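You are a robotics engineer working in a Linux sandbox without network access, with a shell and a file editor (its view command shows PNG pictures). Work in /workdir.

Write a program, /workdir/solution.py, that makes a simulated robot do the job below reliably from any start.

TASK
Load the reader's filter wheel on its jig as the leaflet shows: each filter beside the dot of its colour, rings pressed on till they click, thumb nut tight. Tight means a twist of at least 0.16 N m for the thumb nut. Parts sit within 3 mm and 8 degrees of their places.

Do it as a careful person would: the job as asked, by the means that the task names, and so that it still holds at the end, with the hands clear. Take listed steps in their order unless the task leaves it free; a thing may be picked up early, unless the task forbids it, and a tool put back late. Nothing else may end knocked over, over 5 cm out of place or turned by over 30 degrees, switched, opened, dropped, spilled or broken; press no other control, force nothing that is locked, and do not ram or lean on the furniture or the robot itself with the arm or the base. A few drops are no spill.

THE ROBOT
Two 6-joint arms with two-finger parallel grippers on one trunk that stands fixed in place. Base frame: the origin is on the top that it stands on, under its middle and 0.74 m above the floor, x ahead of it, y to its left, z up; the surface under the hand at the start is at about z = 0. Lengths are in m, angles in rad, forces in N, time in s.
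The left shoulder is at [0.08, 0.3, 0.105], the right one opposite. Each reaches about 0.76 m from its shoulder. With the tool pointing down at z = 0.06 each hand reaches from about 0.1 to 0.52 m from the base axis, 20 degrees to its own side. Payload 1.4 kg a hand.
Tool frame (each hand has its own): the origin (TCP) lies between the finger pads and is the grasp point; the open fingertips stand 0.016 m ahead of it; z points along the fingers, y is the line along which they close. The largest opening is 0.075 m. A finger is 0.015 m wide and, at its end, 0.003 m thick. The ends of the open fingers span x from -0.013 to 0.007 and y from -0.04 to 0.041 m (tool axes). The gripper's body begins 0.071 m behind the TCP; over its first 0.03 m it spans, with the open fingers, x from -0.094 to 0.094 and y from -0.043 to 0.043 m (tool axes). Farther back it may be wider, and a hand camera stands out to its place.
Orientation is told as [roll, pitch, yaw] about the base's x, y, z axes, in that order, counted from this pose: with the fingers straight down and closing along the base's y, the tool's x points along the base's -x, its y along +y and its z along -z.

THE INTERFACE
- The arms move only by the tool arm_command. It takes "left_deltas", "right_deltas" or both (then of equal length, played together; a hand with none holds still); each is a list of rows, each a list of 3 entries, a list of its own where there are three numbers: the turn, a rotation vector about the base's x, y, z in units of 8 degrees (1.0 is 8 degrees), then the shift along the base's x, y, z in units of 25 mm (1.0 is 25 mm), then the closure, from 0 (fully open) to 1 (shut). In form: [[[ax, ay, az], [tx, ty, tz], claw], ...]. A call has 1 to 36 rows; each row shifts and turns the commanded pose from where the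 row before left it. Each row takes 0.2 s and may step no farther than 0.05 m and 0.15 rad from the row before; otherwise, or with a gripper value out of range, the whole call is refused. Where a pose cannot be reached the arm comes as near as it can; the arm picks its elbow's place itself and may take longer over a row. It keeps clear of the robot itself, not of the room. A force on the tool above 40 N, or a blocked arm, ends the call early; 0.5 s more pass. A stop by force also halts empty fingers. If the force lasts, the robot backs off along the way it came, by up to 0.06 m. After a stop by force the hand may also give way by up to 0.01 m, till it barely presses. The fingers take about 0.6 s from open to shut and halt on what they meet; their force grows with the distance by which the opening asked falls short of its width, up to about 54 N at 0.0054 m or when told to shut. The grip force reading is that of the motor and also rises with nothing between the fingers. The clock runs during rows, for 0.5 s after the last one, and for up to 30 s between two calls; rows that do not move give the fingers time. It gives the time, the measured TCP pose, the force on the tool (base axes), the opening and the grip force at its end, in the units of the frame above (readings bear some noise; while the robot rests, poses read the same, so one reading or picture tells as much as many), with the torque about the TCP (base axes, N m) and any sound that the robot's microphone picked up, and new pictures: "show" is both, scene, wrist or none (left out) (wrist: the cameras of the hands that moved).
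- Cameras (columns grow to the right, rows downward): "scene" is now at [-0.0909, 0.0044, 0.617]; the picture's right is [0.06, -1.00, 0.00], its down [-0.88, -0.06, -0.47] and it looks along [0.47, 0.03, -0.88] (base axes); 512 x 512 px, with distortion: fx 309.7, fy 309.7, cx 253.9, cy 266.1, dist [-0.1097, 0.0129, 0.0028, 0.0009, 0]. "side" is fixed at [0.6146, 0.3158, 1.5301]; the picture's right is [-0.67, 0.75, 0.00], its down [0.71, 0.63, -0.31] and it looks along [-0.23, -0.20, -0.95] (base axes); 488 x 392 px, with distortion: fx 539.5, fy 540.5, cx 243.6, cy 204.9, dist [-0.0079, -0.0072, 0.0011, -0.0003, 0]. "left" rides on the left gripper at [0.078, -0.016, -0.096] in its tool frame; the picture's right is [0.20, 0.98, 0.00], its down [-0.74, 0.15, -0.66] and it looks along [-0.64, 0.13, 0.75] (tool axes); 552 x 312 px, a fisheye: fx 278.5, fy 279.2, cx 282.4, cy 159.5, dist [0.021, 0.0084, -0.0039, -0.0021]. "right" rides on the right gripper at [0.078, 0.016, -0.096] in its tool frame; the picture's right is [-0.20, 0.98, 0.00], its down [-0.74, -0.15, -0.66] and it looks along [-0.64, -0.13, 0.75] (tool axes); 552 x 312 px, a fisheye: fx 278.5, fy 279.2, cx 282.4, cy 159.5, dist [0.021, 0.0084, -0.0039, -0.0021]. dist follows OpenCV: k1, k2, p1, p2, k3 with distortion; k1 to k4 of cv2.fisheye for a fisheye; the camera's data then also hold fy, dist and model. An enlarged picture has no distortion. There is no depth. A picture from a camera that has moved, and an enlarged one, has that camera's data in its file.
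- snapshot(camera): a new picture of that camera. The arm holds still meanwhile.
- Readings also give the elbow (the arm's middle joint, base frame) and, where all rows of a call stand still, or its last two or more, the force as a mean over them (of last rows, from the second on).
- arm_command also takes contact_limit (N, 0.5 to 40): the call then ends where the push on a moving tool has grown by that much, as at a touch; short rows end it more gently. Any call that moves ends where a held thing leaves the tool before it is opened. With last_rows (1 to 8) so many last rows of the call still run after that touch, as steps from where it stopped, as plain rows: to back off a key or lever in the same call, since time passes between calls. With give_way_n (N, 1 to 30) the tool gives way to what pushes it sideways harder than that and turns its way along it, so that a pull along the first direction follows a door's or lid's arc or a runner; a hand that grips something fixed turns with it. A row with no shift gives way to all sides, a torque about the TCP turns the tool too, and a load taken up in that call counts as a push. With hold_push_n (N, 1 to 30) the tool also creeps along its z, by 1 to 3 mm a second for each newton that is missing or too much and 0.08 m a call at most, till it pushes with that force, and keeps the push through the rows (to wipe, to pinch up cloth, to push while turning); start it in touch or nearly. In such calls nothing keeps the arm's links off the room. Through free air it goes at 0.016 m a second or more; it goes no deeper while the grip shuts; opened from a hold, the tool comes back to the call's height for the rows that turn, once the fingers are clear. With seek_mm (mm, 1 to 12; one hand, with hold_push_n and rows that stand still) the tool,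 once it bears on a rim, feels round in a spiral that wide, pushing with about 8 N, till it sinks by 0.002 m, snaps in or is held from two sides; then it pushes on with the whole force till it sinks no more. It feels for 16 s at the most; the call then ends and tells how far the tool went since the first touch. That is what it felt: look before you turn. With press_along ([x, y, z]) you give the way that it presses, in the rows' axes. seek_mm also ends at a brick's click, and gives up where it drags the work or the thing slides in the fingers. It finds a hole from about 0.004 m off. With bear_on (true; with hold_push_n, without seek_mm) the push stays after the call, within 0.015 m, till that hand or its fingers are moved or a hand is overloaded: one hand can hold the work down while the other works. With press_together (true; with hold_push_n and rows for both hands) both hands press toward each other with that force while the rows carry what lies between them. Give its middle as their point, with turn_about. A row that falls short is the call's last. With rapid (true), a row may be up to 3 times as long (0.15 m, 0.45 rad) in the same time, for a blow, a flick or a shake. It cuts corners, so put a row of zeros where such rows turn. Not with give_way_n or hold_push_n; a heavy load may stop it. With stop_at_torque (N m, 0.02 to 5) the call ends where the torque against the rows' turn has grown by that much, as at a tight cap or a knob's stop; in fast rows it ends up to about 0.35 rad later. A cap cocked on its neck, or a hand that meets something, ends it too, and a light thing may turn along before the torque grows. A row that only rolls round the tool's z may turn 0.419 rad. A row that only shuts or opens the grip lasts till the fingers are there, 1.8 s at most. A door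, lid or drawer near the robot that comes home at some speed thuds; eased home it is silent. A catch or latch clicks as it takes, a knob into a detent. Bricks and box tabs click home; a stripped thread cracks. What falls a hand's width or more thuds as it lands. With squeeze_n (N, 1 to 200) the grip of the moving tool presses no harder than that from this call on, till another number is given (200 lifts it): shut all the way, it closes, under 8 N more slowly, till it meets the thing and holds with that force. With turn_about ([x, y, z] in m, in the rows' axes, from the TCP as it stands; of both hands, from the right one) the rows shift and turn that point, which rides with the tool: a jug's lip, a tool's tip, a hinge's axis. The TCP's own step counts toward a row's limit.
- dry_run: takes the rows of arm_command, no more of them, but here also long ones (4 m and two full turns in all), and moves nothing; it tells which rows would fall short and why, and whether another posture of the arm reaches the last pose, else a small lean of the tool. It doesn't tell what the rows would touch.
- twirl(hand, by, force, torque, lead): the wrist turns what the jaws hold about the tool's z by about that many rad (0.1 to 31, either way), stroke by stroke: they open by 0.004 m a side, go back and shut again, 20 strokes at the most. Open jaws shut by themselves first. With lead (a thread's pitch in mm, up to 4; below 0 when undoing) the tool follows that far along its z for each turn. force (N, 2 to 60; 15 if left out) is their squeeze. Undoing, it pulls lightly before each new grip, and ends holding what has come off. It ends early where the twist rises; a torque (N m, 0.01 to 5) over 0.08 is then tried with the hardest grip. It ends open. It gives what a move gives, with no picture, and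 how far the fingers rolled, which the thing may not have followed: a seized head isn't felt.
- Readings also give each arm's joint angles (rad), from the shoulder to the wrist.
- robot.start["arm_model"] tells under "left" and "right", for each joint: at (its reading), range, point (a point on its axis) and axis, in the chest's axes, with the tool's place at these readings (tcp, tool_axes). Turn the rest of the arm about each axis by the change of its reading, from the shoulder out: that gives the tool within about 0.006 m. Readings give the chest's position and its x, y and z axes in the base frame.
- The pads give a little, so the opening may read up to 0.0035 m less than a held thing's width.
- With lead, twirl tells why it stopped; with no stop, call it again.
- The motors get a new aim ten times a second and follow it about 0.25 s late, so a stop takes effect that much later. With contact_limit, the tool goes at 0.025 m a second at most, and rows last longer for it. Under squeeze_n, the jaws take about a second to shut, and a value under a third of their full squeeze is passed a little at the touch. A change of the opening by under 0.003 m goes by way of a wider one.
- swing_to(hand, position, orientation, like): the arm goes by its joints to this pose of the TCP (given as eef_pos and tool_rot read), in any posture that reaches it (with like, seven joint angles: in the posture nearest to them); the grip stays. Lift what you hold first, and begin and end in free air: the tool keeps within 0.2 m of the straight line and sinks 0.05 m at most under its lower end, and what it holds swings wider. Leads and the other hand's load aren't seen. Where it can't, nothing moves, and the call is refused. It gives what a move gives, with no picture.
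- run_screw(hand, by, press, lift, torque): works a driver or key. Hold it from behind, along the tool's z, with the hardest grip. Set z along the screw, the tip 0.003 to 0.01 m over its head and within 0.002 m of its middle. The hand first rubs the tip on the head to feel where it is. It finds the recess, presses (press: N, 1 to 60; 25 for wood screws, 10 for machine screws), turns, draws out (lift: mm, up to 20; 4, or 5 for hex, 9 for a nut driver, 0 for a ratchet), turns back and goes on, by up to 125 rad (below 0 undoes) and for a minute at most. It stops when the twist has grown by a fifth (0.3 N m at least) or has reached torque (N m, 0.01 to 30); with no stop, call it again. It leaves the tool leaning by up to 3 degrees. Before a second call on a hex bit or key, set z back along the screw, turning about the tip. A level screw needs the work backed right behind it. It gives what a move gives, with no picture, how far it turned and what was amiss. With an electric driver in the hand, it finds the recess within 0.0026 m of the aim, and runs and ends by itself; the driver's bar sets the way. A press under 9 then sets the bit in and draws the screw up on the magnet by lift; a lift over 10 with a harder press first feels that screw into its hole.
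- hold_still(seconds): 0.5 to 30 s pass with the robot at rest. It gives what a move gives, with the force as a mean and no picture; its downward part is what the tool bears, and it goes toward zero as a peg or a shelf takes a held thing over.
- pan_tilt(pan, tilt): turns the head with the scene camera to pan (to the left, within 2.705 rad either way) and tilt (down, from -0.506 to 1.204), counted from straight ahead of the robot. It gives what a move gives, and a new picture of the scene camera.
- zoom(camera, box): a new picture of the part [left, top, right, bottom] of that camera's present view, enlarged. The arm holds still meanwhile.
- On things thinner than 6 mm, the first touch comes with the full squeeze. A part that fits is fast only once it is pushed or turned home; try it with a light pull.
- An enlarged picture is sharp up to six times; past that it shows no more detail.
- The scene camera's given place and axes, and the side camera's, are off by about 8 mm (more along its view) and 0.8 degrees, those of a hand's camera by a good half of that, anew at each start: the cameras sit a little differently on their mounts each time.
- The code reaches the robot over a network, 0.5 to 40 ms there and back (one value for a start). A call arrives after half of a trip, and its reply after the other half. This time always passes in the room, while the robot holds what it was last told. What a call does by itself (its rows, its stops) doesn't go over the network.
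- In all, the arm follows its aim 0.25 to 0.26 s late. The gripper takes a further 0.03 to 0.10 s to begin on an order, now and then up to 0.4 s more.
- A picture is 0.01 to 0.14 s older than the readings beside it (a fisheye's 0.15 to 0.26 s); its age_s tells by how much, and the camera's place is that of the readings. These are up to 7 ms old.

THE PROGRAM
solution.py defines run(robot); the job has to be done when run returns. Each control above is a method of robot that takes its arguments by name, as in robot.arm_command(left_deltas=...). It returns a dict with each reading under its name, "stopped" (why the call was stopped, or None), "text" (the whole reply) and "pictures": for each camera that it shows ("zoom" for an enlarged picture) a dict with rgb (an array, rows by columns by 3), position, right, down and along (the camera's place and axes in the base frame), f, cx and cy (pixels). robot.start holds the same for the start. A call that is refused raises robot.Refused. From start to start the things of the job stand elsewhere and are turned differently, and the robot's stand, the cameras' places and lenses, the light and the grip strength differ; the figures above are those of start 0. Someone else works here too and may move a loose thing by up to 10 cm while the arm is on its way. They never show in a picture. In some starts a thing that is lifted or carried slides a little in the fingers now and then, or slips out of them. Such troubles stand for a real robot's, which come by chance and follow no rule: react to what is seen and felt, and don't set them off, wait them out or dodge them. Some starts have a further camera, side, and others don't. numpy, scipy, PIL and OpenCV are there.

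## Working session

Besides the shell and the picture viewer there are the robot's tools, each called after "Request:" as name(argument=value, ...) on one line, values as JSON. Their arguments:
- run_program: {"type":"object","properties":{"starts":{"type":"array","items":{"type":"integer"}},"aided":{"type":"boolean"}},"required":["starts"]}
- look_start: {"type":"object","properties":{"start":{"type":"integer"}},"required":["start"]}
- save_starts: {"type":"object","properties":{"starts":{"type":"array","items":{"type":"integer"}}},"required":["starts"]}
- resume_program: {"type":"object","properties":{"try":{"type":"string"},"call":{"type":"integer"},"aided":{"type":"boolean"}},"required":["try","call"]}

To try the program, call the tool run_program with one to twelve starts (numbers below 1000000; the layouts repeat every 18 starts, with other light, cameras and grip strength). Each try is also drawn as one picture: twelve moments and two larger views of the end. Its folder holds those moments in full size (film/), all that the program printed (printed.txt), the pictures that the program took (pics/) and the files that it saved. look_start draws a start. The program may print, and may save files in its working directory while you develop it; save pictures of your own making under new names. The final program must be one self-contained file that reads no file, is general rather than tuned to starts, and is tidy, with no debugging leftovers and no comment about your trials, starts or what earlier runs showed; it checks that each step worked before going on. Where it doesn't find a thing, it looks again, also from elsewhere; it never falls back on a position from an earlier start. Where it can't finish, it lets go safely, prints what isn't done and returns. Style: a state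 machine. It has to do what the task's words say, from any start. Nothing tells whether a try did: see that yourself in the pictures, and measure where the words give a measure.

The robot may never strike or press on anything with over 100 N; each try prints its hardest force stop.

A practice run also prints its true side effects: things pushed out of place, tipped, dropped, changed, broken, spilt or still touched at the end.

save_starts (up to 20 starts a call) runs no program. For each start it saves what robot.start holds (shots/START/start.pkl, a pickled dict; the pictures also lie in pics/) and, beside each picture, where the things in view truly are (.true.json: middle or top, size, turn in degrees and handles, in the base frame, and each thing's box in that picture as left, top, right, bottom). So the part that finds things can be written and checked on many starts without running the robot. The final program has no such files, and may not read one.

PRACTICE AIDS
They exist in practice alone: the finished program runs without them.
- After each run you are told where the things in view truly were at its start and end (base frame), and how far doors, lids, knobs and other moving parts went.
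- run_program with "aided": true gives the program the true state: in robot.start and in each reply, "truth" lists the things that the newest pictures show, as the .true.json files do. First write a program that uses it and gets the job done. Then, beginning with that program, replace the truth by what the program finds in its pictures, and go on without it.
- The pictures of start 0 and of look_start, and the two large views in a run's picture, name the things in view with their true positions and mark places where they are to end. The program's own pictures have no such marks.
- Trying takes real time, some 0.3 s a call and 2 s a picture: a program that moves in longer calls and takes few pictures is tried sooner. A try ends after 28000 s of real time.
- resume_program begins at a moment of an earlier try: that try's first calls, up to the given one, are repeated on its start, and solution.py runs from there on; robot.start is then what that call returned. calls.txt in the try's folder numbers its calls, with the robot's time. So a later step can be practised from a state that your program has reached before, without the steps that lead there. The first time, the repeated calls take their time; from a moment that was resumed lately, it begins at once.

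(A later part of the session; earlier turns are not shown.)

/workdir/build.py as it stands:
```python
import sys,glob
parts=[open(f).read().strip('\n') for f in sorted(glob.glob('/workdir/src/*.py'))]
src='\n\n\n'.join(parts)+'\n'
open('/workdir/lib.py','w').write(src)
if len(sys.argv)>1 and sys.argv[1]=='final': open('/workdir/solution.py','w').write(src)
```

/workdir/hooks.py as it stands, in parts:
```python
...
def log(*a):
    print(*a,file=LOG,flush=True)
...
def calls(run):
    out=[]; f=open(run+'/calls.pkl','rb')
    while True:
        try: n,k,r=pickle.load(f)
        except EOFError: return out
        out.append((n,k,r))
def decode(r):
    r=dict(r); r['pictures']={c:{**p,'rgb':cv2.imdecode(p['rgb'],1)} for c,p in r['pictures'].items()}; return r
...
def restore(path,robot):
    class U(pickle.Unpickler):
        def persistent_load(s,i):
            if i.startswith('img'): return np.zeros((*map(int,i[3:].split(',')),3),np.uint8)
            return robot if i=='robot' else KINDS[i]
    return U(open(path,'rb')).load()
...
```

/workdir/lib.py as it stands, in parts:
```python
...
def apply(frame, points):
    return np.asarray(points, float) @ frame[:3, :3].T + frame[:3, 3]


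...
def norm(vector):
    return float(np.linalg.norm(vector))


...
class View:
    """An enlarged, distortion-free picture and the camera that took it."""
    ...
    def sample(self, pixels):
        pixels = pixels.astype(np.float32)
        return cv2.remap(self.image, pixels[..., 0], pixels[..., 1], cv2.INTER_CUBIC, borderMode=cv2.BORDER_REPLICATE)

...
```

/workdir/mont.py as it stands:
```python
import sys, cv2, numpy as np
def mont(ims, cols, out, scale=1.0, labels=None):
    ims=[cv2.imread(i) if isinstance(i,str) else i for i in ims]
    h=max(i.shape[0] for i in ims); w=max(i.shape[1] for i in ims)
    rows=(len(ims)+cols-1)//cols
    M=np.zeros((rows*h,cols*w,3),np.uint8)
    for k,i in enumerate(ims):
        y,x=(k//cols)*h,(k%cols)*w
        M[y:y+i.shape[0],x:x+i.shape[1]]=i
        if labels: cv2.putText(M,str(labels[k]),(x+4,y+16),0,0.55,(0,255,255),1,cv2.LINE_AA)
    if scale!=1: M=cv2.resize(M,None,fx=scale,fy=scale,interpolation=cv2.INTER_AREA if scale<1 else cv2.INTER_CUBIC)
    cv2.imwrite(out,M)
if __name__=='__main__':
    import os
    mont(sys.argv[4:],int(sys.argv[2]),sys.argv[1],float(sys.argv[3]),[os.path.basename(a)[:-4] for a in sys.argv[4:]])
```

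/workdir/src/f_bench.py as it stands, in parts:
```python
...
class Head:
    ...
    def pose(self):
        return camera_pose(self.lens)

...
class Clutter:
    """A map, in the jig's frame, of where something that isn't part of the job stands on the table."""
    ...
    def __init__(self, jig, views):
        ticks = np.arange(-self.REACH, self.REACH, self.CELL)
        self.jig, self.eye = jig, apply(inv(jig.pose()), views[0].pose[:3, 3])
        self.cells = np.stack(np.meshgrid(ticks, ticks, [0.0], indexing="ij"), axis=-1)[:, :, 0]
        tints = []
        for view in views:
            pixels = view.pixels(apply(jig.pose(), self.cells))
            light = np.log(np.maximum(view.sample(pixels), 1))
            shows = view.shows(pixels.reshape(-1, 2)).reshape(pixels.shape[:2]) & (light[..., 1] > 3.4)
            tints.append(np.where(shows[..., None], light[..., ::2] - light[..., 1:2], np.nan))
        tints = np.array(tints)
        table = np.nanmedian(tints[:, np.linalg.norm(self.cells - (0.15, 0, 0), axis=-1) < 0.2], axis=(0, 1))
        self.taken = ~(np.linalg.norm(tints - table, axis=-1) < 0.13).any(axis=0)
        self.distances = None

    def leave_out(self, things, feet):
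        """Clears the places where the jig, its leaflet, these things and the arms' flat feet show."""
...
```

Request:
run_program(starts=[3,4,11,13])

```text
start 3: the program ran to its end; ended at 35 s after 21 calls; force stops 0; side effects: none; picture: runs/023_start3/film.png
truly, at the start (base frame, m): filter wheel middle [0.252, 0.205, 0.013], turned -33.0 degrees; purple filter middle [0.323, -0.201, 0.009], turned 154.0 degrees; blue filter middle [0.228, -0.108, 0.009], turned 132.0 degrees; green filter middle [0.26, -0.38, 0.009], turned 6.0 degrees; yellow filter middle [0.244, -0.175, 0.009], turned -109.0 degrees; orange filter middle [0.294, -0.308, 0.009], turned 163.0 degrees; red filter middle [0.212, -0.029, 0.009], turned 77.0 degrees; dust cover middle [0.395, 0.408, 0.009], turned 85.0 degrees; retaining ring middle [0.365, -0.094, 0.008], turned -33.0 degrees; retaining ring middle [0.407, -0.242, 0.008], turned -99.0 degrees; retaining ring middle [0.418, -0.324, 0.008], turned 98.0 degrees; retaining ring middle [0.471, -0.104, 0.008], turned 67.0 degrees; retaining ring middle [0.504, -0.232, 0.008], turned -152.0 degrees; retaining ring middle [0.556, -0.329, 0.008], turned -119.0 degrees; thumb nut middle [0.481, 0.115, 0.012], turned -66.0 degrees; red sample tube middle [0.268, -0.431, 0.065], turned -90.0 degrees
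truly, at the end (base frame, m): filter wheel middle [0.252, 0.205, 0.013], turned -33.0 degrees; purple filter middle [0.323, -0.201, 0.009], turned 154.0 degrees; blue filter middle [0.228, -0.108, 0.009], turned 132.0 degrees; yellow filter middle [0.244, -0.175, 0.009], turned -109.0 degrees; orange filter middle [0.294, -0.308, 0.009], turned 163.0 degrees; red filter middle [0.212, -0.029, 0.009], turned 77.0 degrees; dust cover middle [0.395, 0.408, 0.009], turned 85.0 degrees; retaining ring middle [0.365, -0.094, 0.008], turned -33.0 degrees; retaining ring middle [0.407, -0.242, 0.008], turned -99.0 degrees; retaining ring middle [0.418, -0.324, 0.008], turned 98.0 degrees; retaining ring middle [0.471, -0.104, 0.008], turned 67.0 degrees; retaining ring middle [0.504, -0.232, 0.008], turned -152.0 degrees; retaining ring middle [0.556, -0.329, 0.008], turned -119.0 degrees; thumb nut middle [0.481, 0.115, 0.012], turned -66.0 degrees; blue sample tube middle [0.268, -0.557, 0.065], turned -90.0 degrees; blue sample tube middle [0.268, -0.515, 0.065], turned -90.0 degrees
16 things

start 4: the program ran to its end; ended at 32 s after 19 calls; force stops 0; side effects: none; picture: runs/023_start4/film.png
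truly, at the start (base frame, m): filter wheel middle [0.205, 0.227, 0.013], turned -87.0 degrees; purple filter middle [0.316, -0.233, 0.009], turned 0.0 degrees; blue filter middle [0.181, -0.038, 0.009], turned 160.0 degrees; green filter middle [0.251, -0.368, 0.009], turned -125.0 degrees; yellow filter middle [0.211, -0.279, 0.009], turned -59.0 degrees; orange filter middle [0.106, -0.2, 0.009], turned -95.0 degrees; red filter middle [0.261, -0.151, 0.009], turned -23.0 degrees; dust cover middle [0.424, 0.24, 0.009], turned -96.0 degrees; retaining ring middle [0.33, -0.107, 0.008], turned -116.0 degrees; retaining ring middle [0.414, -0.223, 0.008], turned -174.0 degrees; retaining ring middle [0.36, -0.336, 0.008], turned 59.0 degrees; retaining ring middle [0.459, -0.135, 0.008], turned -22.0 degrees; retaining ring middle [0.601, -0.244, 0.008], turned -149.0 degrees; retaining ring middle [0.485, -0.33, 0.008], turned 16.0 degrees; thumb nut middle [0.487, 0.051, 0.012], turned -88.0 degrees; red sample tube middle [0.268, -0.431, 0.065], turned -90.0 degrees
truly, at the end (base frame, m): filter wheel middle [0.205, 0.227, 0.013], turned -87.0 degrees; purple filter middle [0.316, -0.233, 0.009], turned 0.0 degrees; blue filter middle [0.181, -0.038, 0.009], turned 160.0 degrees; green filter middle [0.251, -0.368, 0.009], turned -125.0 degrees; yellow filter middle [0.211, -0.279, 0.009], turned -59.0 degrees; orange filter middle [0.106, -0.2, 0.009], turned -95.0 degrees; red filter middle [0.261, -0.151, 0.009], turned -23.0 degrees; dust cover middle [0.424, 0.24, 0.009], turned -96.0 degrees; retaining ring middle [0.33, -0.107, 0.008], turned -116.0 degrees; retaining ring middle [0.414, -0.223, 0.008], turned -174.0 degrees; retaining ring middle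 [0.36, -0.336, 0.008], turned 59.0 degrees; retaining ring middle [0.459, -0.135, 0.008], turned -22.0 degrees; retaining ring middle [0.601, -0.244, 0.008], turned -149.0 degrees; retaining ring middle [0.485, -0.33, 0.008], turned 16.0 degrees; thumb nut middle [0.487, 0.051, 0.012], turned -88.0 degrees; blue sample tube middle [0.268, -0.557, 0.065], turned -90.0 degrees
16 things

start 11: the program crashed; ended at 27 s after 12 calls; force stops 0; side effects: none; picture: runs/023_start11/film.png
truly, at the start (base frame, m): filter wheel middle [0.13, 0.627, 0.013], turned -60.0 degrees; purple filter middle [0.187, 0.354, 0.009], turned -66.0 degrees; blue filter middle [0.198, 0.446, 0.009], turned -58.0 degrees; green filter middle [0.308, 0.161, 0.009], turned -103.0 degrees; yellow filter middle [0.21, 0.123, 0.009], turned 76.0 degrees; orange filter middle [0.234, 0.263, 0.009], turned 7.0 degrees; red filter middle [0.249, 0.312, 0.009], turned -90.0 degrees; dust cover middle [0.425, 0.76, 0.009], turned -94.0 degrees; retaining ring middle [0.348, 0.334, 0.008], turned -70.0 degrees; retaining ring middle [0.418, 0.262, 0.008], turned -32.0 degrees; retaining ring middle [0.297, 0.086, 0.008], turned -40.0 degrees; retaining ring middle [0.421, 0.351, 0.008], turned 90.0 degrees; retaining ring middle [0.544, 0.186, 0.008], turned 31.0 degrees; retaining ring middle [0.295, 0.257, 0.008], turned 14.0 degrees; thumb nut middle [0.382, 0.585, 0.012], turned 159.0 degrees; rotor leaflet middle [0.571, -0.29, 0.133], turned -90.0 degrees
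truly, at the end (base frame, m): filter wheel middle [0.13, 0.627, 0.013], turned -60.0 degrees; purple filter middle [0.187, 0.354, 0.009], turned -66.0 degrees; blue filter middle [0.198, 0.446, 0.009], turned -58.0 degrees; green filter middle [0.308, 0.161, 0.009], turned -103.0 degrees; yellow filter middle [0.21, 0.123, 0.009], turned 76.0 degrees; orange filter middle [0.234, 0.263, 0.009], turned 7.0 degrees; red filter middle [0.249, 0.312, 0.009], turned -90.0 degrees; dust cover middle [0.425, 0.76, 0.009], turned -94.0 degrees; retaining ring middle [0.348, 0.334, 0.008], turned -70.0 degrees; retaining ring middle [0.418, 0.262, 0.008], turned -32.0 degrees; retaining ring middle [0.297, 0.086, 0.008], turned -40.0 degrees; retaining ring middle [0.421, 0.351, 0.008], turned 90.0 degrees; retaining ring middle [0.544, 0.186, 0.008], turned 31.0 degrees; retaining ring middle [0.295, 0.257, 0.008], turned 14.0 degrees; thumb nut middle [0.382, 0.585, 0.012], turned 159.0 degrees; rotor bucket middle [0.202, -0.455, 0.045], turned -90.0 degrees
Traceback (most recent call last):
  File "solution.py", line 22, in run
    b.jig=b.loose(JIG)[0]; b.sight(b.jig,b.view(h,b.jig.place(),.13),PUSHED)
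          ~~~~~~~~~~~~^^^
IndexError: list index out of range

start 13: the program ran to its end; ended at 31 s after 19 calls; force stops 0; side effects: none; picture: runs/023_start13/film.png
truly, at the start (base frame, m): filter wheel middle [0.22, 0.075, 0.013], turned -63.0 degrees; purple filter middle [0.336, -0.272, 0.009], turned -140.0 degrees; blue filter middle [0.219, -0.115, 0.009], turned 157.0 degrees; green filter middle [0.225, -0.372, 0.009], turned -103.0 degrees; yellow filter middle [0.268, -0.323, 0.009], turned -48.0 degrees; orange filter middle [0.191, -0.181, 0.009], turned -130.0 degrees; red filter middle [0.286, -0.16, 0.009], turned 4.0 degrees; dust cover middle [0.475, 0.209, 0.009], turned -76.0 degrees; retaining ring middle [0.394, -0.246, 0.008], turned -102.0 degrees; retaining ring middle [0.402, -0.326, 0.008], turned -99.0 degrees; retaining ring middle [0.328, -0.427, 0.008], turned 25.0 degrees; retaining ring middle [0.472, -0.217, 0.008], turned -96.0 degrees; retaining ring middle [0.473, -0.29, 0.008], turned 136.0 degrees; retaining ring middle [0.516, -0.356, 0.008], turned -76.0 degrees; thumb nut middle [0.47, 0.034, 0.012], turned 91.0 degrees; red sample tube middle [0.268, -0.531, 0.065], turned -90.0 degrees
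truly, at the end (base frame, m): filter wheel middle [0.22, 0.075, 0.013], turned -63.0 degrees; purple filter middle [0.336, -0.272, 0.009], turned -140.0 degrees; blue filter middle [0.219, -0.115, 0.009], turned 157.0 degrees; green filter middle [0.225, -0.372, 0.009], turned -103.0 degrees; yellow filter middle [0.268, -0.323, 0.009], turned -48.0 degrees; orange filter middle [0.191, -0.181, 0.009], turned -130.0 degrees; red filter middle [0.286, -0.16, 0.009], turned 4.0 degrees; dust cover middle [0.475, 0.209, 0.009], turned -76.0 degrees; retaining ring middle [0.394, -0.246, 0.008], turned -102.0 degrees; retaining ring middle [0.402, -0.326, 0.008], turned -99.0 degrees; retaining ring middle [0.328, -0.427, 0.008], turned 25.0 degrees; retaining ring middle [0.472, -0.217, 0.008], turned -96.0 degrees; retaining ring middle [0.473, -0.29, 0.008], turned 136.0 degrees; retaining ring middle [0.516, -0.356, 0.008], turned -76.0 degrees; thumb nut middle [0.47, 0.034, 0.012], turned 91.0 degrees; red sample tube middle [0.268, -0.573, 0.065], turned -90.0 degrees
16 things
```

```bash
cd /workdir && grep "match jig\|scan" runs/023_start11/log.txt runs/023_start3/log.txt | cut -c1-200; ls runs/023_start11/pics; python3 mont.py tmp/a.png 3 1 runs/023_start3/clutter.png runs/023_start4/clutter.png runs/023_start13/clutter.png $(ls runs/023_start11/pics/*.png | tail -1) $(ls runs/023_start3/pics/*scene.png | sed -n '4p') $(ls runs/023_start3/pics/*scene.png | sed -n '5p')
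```

```text
runs/023_start11/log.txt:  [12] match jig share 0.45 n 140 at [558.97 363.58   0.48] d [0.16 0.03 0.82] [ 1.04 -0.37  0.48] rest [-0.05  0.02  0.05]
runs/023_start11/log.txt:  [12] match jig share 0.32 n 91 at [112.9  628.15  -0.25] d [0.25 0.13 2.09] [ 2.97 -1.8  -0.25] rest [ 0.22  0.5  -0.64]
runs/023_start11/log.txt:  [12] match jig share 0.57 n 178 at [333.27 487.69  -0.24] d [ 0.06 -0.11 -4.57] [ 1.34 -0.26 -0.24] rest [ 2.74  2.14 -3.66]
runs/023_start11/log.txt:  [12] match jig share 0.46 n 142 at [625.5  376.87  -0.52] d [-0.05  0.18 -0.49] [-0.44 -1.08 -0.52] rest [-0.88 -0.44  0.71]
runs/023_start11/log.txt:  [12] match jig share 0.41 n 119 at [800.99 437.9    0.42] d [-0.08  0.01 -1.19] [ 1.06 -0.05  0.42] rest [ 1.11  0.44 -0.75]
runs/023_start11/log.txt:  [12] match jig share 0.29 n 91 at [347.83 446.57   0.15] d [-0.16  0.06  0.06] [1.89 0.63 0.15] rest [ 1.45  1.09 -1.86]
runs/023_start11/log.txt:  [12] match jig share 0.40 n 123 at [680.82 392.84  -0.81] d [ 0.01 -0.2  -0.48] [-1.11 -1.11 -0.81] rest [ 1.27  0.43 -0.95]
runs/023_start11/log.txt:  [12] match jig share 0.44 n 132 at [802.29 571.75   0.7 ] d [-0.04  0.21  1.24] [ 2.36 -0.2   0.7 ] rest [ 2.86  1.64 -1.95]
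runs/023_start11/log.txt:  [12] match jig share 0.46 n 143 at [527.55 339.36   0.17] d [-0.07  0.45  0.71] [ 1.62 -0.58  0.17] rest [-0.92 -0.33  0.86]
runs/023_start3/log.txt:  [12] match jig share 0.74 n 231 at [383.22  14.32  -3.17] d [-0.13  0.5   3.93] [ 3.42  3.86 -3.17] rest [ 3.93 -0.35 -5.35]
runs/023_start3/log.txt:  [12] match jig share 0.38 n 116 at [864.9  107.3   -1.16] d [-0.23  0.18  2.83] [-0.89  0.84 -1.16] rest [ 1.76  0.17 -1.21]
runs/023_start3/log.txt:  [12] match jig share 0.43 n 132 at [ 614.35 -150.68    1.47] d [ 0.   -0.2  -2.44] [ 2.56 -1.14  1.47] rest [ 1.31 -0.34 -1.06]
runs/023_start3/log.txt:  [12] match jig share 0.44 n 130 at [864.34 213.19  -1.42] d [-0.04  0.02  0.26] [-1.45 -1.26 -1.42] rest [ 1.03  0.19 -0.71]
runs/023_start3/log.txt:  [12] match jig share 0.34 n 104 at [874.8   61.28   2.03] d [0.19 0.04 0.54] [ 3.01 -3.17  2.03] rest [-1.79 -0.15  1.3 ]
runs/023_start3/log.txt:  [12] match jig share 0.38 n 118 at [620.51 185.27   0.9 ] d [-0.08 -0.13 -0.05] [0.71 2.82 0.9 ] rest [ 0.11  0.06 -0.02]
runs/023_start3/log.txt:  [12] match jig share 0.40 n 124 at [557.76  73.6   -1.21] d [-0.12  0.11 -2.15] [-2.04  1.15 -1.21] rest [ 0.31  0.01 -0.34]
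runs/023_start3/log.txt:  [12] match jig share 0.46 n 142 at [ 684.49 -163.02   -0.84] d [ 0.01 -0.06  1.61] [-1.31  2.53 -0.84] rest [-0.16  0.1   0.12]
runs/023_start3/log.txt:  [12] match jig share 0.39 n 122 at [ 741.97 -172.48    0.77] d [-0.   -0.05 -0.42] [ 0.17 -0.94  0.77] rest [-2.82  0.64  2.18]
runs/023_start3/log.txt:  [12] match jig share 0.36 n 112 at [588.7  184.06   0.03] d [ 0.05 -0.02  0.21] [ 0.91 -0.39  0.03] rest [ 1.96  0.48 -1.8 ]
runs/023_start3/log.txt:  [12] match jig share 0.37 n 114 at [657.68 -42.5    0.26] d [-0.11 -0.25  0.35] [-0.11  1.05  0.26] rest [ 0.16  0.   -0.08]
runs/023_start3/log.txt:  [12] match jig share 0.40 n 123 at [ 655.51 -158.57   -0.34] d [-0.26 -0.13  2.26] [-0.28  0.98 -0.34] rest [ 2.04 -0.4  -1.63]
runs/023_start3/log.txt:  [13] match jig share 0.88 n 274 at [386.89  15.74  -1.33] d [-0.52  0.23 -0.3 ] [ 0.81 -0.99 -1.32] rest [ 0.01 -0.01 -0.01]
runs/023_start3/log.txt:scan 1.1752046550000004
runs/023_start3/log.txt:scan 0.28496231600000055
runs/023_start3/log.txt:scan 0.3677564200000001
runs/023_start3/log.txt:scan 0.3317724610000008
runs/023_start3/log.txt:scan 0.2834175780000008
runs/023_start3/log.txt:scan 0.2325072920000002
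000_left.json
000_left.png
000_right.json
000_right.png
000_scene.json
000_scene.png
000_side.json
000_side.png
001_scene.json
001_scene.png
002_scene.json
002_scene.png
003_scene.json
003_scene.png
004_zoom.json
004_zoom.png
007_zoom.json
007_zoom.png
010_scene.json
010_scene.png
011_scene.json
011_scene.png
012_scene.json
012_scene.png
013_scene.json
013_scene.png
014_zoom.json
014_zoom.png
```

View /workdir/tmp/a.png

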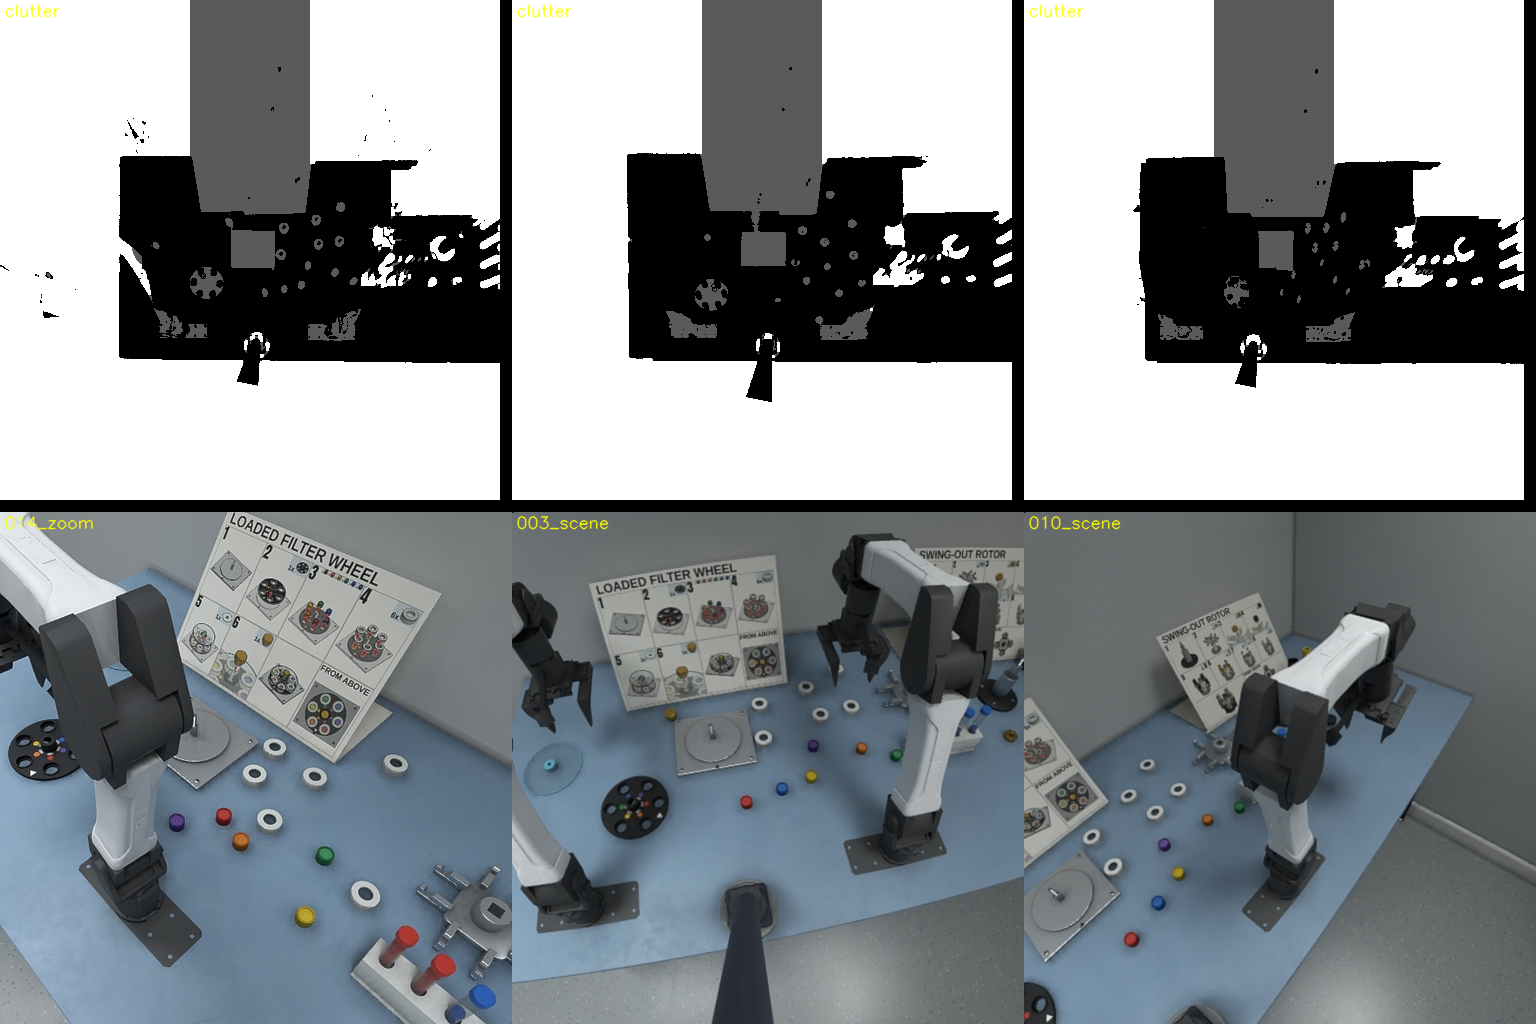

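```bash
cd /workdir && cat > cl.py <<'EOF'
from hooks import *
import sys
outs=[]
for run in sys.argv[1:]:
    b=restore(run+'/bench.pkl',None); views=[]
    for n,k,r in calls(run):
        if n=='pan_tilt' and len(views)<6:
            lens=decode(r)['pictures']['scene']; b.head.lens=lens
            K=np.array([[lens["f"], 0, lens["cx"]], [0, lens["f"], lens["cy"]], [0, 0, 1]])
            views.append(View({**lens,'rgb':cv2.undistort(lens['rgb'],K,np.array(lens['dist']))},b.head.camera))
    c=Clutter(b.jig,views); raw=c.taken.copy(); c.leave_out(b.things,[a.chain.foot for a in b.arms])
    outs.append(cv2.resize((raw*90+(c.distances<0)*165).astype(np.uint8)[170:370,100:450],None,fx=1.5,fy=1.5))
while len(outs)%3: outs.append(outs[0]*0)
cv2.imwrite('tmp/a.png',np.vstack([np.hstack(outs[i:i+3]) for i in range(0,len(outs),3)]))
EOF
python3 - <<'EOF'
p='/workdir/src/f_bench.py'; s=open(p).read()
old=s[s.index("        tints = []\n"):s.index("        self.distances = None")]
new='''        near = np.linalg.norm(self.cells - (0.15, 0, 0), axis=-1) < 0.25
        self.taken = np.ones(near.shape, bool)
        for view in views:
            pixels = view.pixels(apply(jig.pose(), self.cells))
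            shows = view.shows(pixels.reshape(-1, 2)).reshape(near.shape)
            if (shows & near).sum() > 1000:
                light = np.log(np.maximum(view.sample(pixels), 1))
                light -= np.median(light[shows & near], axis=0)
                tint = np.linalg.norm(light[..., ::2] - light[..., 1:2], axis=-1)
                self.taken &= ~(shows & (tint < 0.09) & (light[..., 1] > -0.6))
'''
s=s.replace(old,new); open(p,'w').write(s)
EOF
python3 build.py; python3 cl.py runs/023_start3 runs/023_start4 runs/023_start13
```

```text
(no output)
```

View /workdir/tmp/a.png

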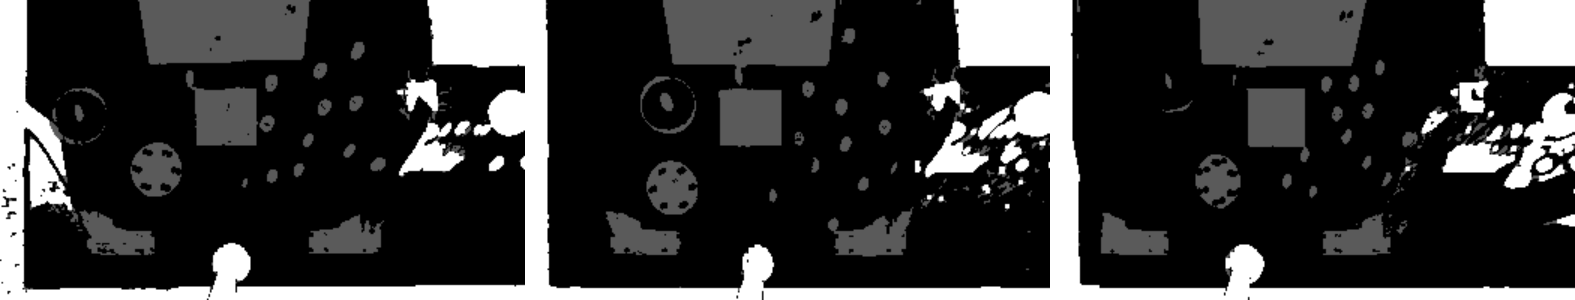

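```bash
cd /workdir && cat runs/009_start0/solution.py; cut -c1-230 runs/009_start0/log.txt | tail -42; ls runs/009_start0/ov
```

```text
import sys
sys.path.insert(0,'/workdir')
from ex import *
def run(robot):
    robot=Rec(robot); robot.n=Rec.count=28; b=restore('/workdir/runs/008_start0/ck28.pkl',robot)
    w=[t for t in b.things if t.kind is WHEEL][0]; a=b.arms[0]; seat=pose([0,0,.0143])
    def at(h,dx=0): return goal_for(w,raised(b.jig.pose()@pose([dx,0,.0143]),h),0)
    def look():
        v=b.look(a,w.place(),.12); b.sight(w,v,SLIPPED); b.sight(b.jig,v,FIXED)
        v=b.view(b.head,b.jig.place()+UP*.04,.13); b.sight(w,v,SLIPPED); b.sight(b.jig,v,FIXED)
        r=inv(b.jig.pose())@w.pose(); log('wheel in jig',r[:3,3]*1e3,rotvec(r)/DEG)
    a.move(at(.054,.001),.004); look()
    a.move(at(.054,.001),.004)
    a.move(at(.027,.001),.004,contact_limit=8); look()
    b.look(a,w.place()+UP*.026,.02)
    a.move(at(.026),.004); look()
    b.look(a,w.place()+UP*.026,.02)
    a.move(at(-.001),.003,contact_limit=8); look()
    save(b,f'ck{Rec.count}.pkl')
[29] t=56.5 left rows 4 {} at [372.98  21.44  97.6 ] yaw -0 lean 7.4 open 27.2 F [ 1.9 -1.5 -1.9] M [-0.03, 0.04, 0.01]  
  [30] match wheel share 0.61 n 333 at [374.54  21.29  67.72] d [-0.6  -0.15  0.05] [ 0.05 -0.08  0.01] rest [-0.   -0.01  0.  ]
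  [30] match jig share 0.79 n 57 at [375.16  20.47   0.05] d [-0.    0.03 -0.02] [-0.3  -0.03  0.32] rest [0.03 0.01 0.15]
  [31] match wheel share 0.58 n 411 at [374.01  21.36  67.98] d [-0.11  0.29 -0.22] [-0.76 -0.05  0.57] rest [-0.18 -0.01  0.2 ]
  [31] match jig share 0.90 n 160 at [375.49  20.44  -0.27] d [-0.11  0.02  0.09] [-0.04 -0.26 -0.  ] rest [-0.38 -0.05 -0.14]
wheel in jig [ 0.94 -0.69 67.62] [-0.16 -0.33  0.19]
[32] t=58.3 left rows 2 {} at [373.06  20.87  96.46] yaw -0 lean 7.7 open 27.2 F [ 3.3 -2.  -2.3] M [-0.01, -0.03, 0.02]  
[33] t=60.5 left rows 8 {'contact_limit': 8} at [372.36  20.02  72.74] yaw -1 lean 7.7 open 27.2 F [ 2.2 -1.2 -2.8] M [-0.07, 0.01, -0.02]  
  [34] match wheel share 0.57 n 315 at [374.03  19.77  42.84] d [ 0.32 -0.06  0.05] [ 0.01  0.02 -0.02] rest [-0.  0.  0.]
  [34] match jig share 0.66 n 61 at [375.7   20.12   0.2 ] d [-0.11 -0.02 -0.21] [0.32 0.02 0.47] rest [0.01 0.01 0.07]
  [35] match wheel share 0.59 n 425 at [373.23  19.59  43.43] d [-0.29  0.3  -0.31] [-0.5  -0.13  1.02] rest [-0.24 -0.02  0.29]
  [35] match jig share 0.82 n 157 at [375.27  19.69  -0.32] d [-0.07  0.11  0.08] [-0.01 -0.19 -0.07] rest [-0.04 -0.03 -0.09]
wheel in jig [ 1.66  0.61 42.78] [ 0.09 -0.11 -0.25]
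[37] t=62.6 left rows 2 {} at [374.08  19.77  69.78] yaw -0 lean 7.8 open 27.2 F [-1.1  1.2 -4.7] M [-0.06, -0.05, 0.04]  
  [38] match wheel share 0.57 n 313 at [375.81  19.54  39.91] d [ 0.29 -0.18  0.05] [0.05 0.03 0.01] rest [0. 0. 0.]
  [38] match jig share 0.81 n 74 at [375.38  20.23  -0.44] d [ 0.35  0.01 -0.29] [ 0.07  0.54 -0.17] rest [-0.02 -0.03 -0.06]
  [39] match wheel share 0.56 n 403 at [375.08  18.41  40.22] d [ 0.2   0.12 -0.42] [-0.65 -0.67  0.18] rest [-0.43 -0.07  0.51]
  [39] match jig share 0.83 n 159 at [375.34  19.73  -0.31] d [-0.04  0.11  0.09] [-0.01 -0.13 -0.05] rest [-0.03 -0.02 -0.07]
wheel in jig [-0.14  0.99 40.18] [ 0.14  0.04 -0.02]
[41] t=66.2 left rows 10 {'contact_limit': 8} at [373.85  20.96  45.25] yaw -0 lean 7.8 open 27.2 F [ 0.8  0.6 -0.7] M [0.0, -0.07, -0.03] stopped in row 10 (left hand): the force on the tool changed by as much as was asked; the c
  [42] match wheel share 0.62 n 329 at [375.44  20.82  15.15] d [ 0.26  0.48 -0.05] [-0.08  0.05 -0.21] rest [ 0.  0. -0.]
  [42] match jig share 0.69 n 103 at [376.34  20.67  -0.21] d [ 0.4  -0.43  0.32] [0.94 0.95 0.06] rest [ 0.04 -0.    0.03]
  [43] match wheel share 0.57 n 407 at [374.34  19.81  16.53] d [ 0.38  0.05 -0.18] [-0.46 -0.19  1.24] rest [-0.36 -0.03  0.45]
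  [43] match jig share 0.75 n 141 at [375.34  19.36  -0.31] d [-0.06  0.18  0.08] [-0.02 -0.1  -0.05] rest [-0.01 -0.01 -0.07]
wheel in jig [ 0.62  0.   15.71] [-0.01 -0.29 -0.31]
0030.jpg
0031.jpg
0034.jpg
0035.jpg
0038.jpg
0039.jpg
0042.jpg
0043.jpg
```

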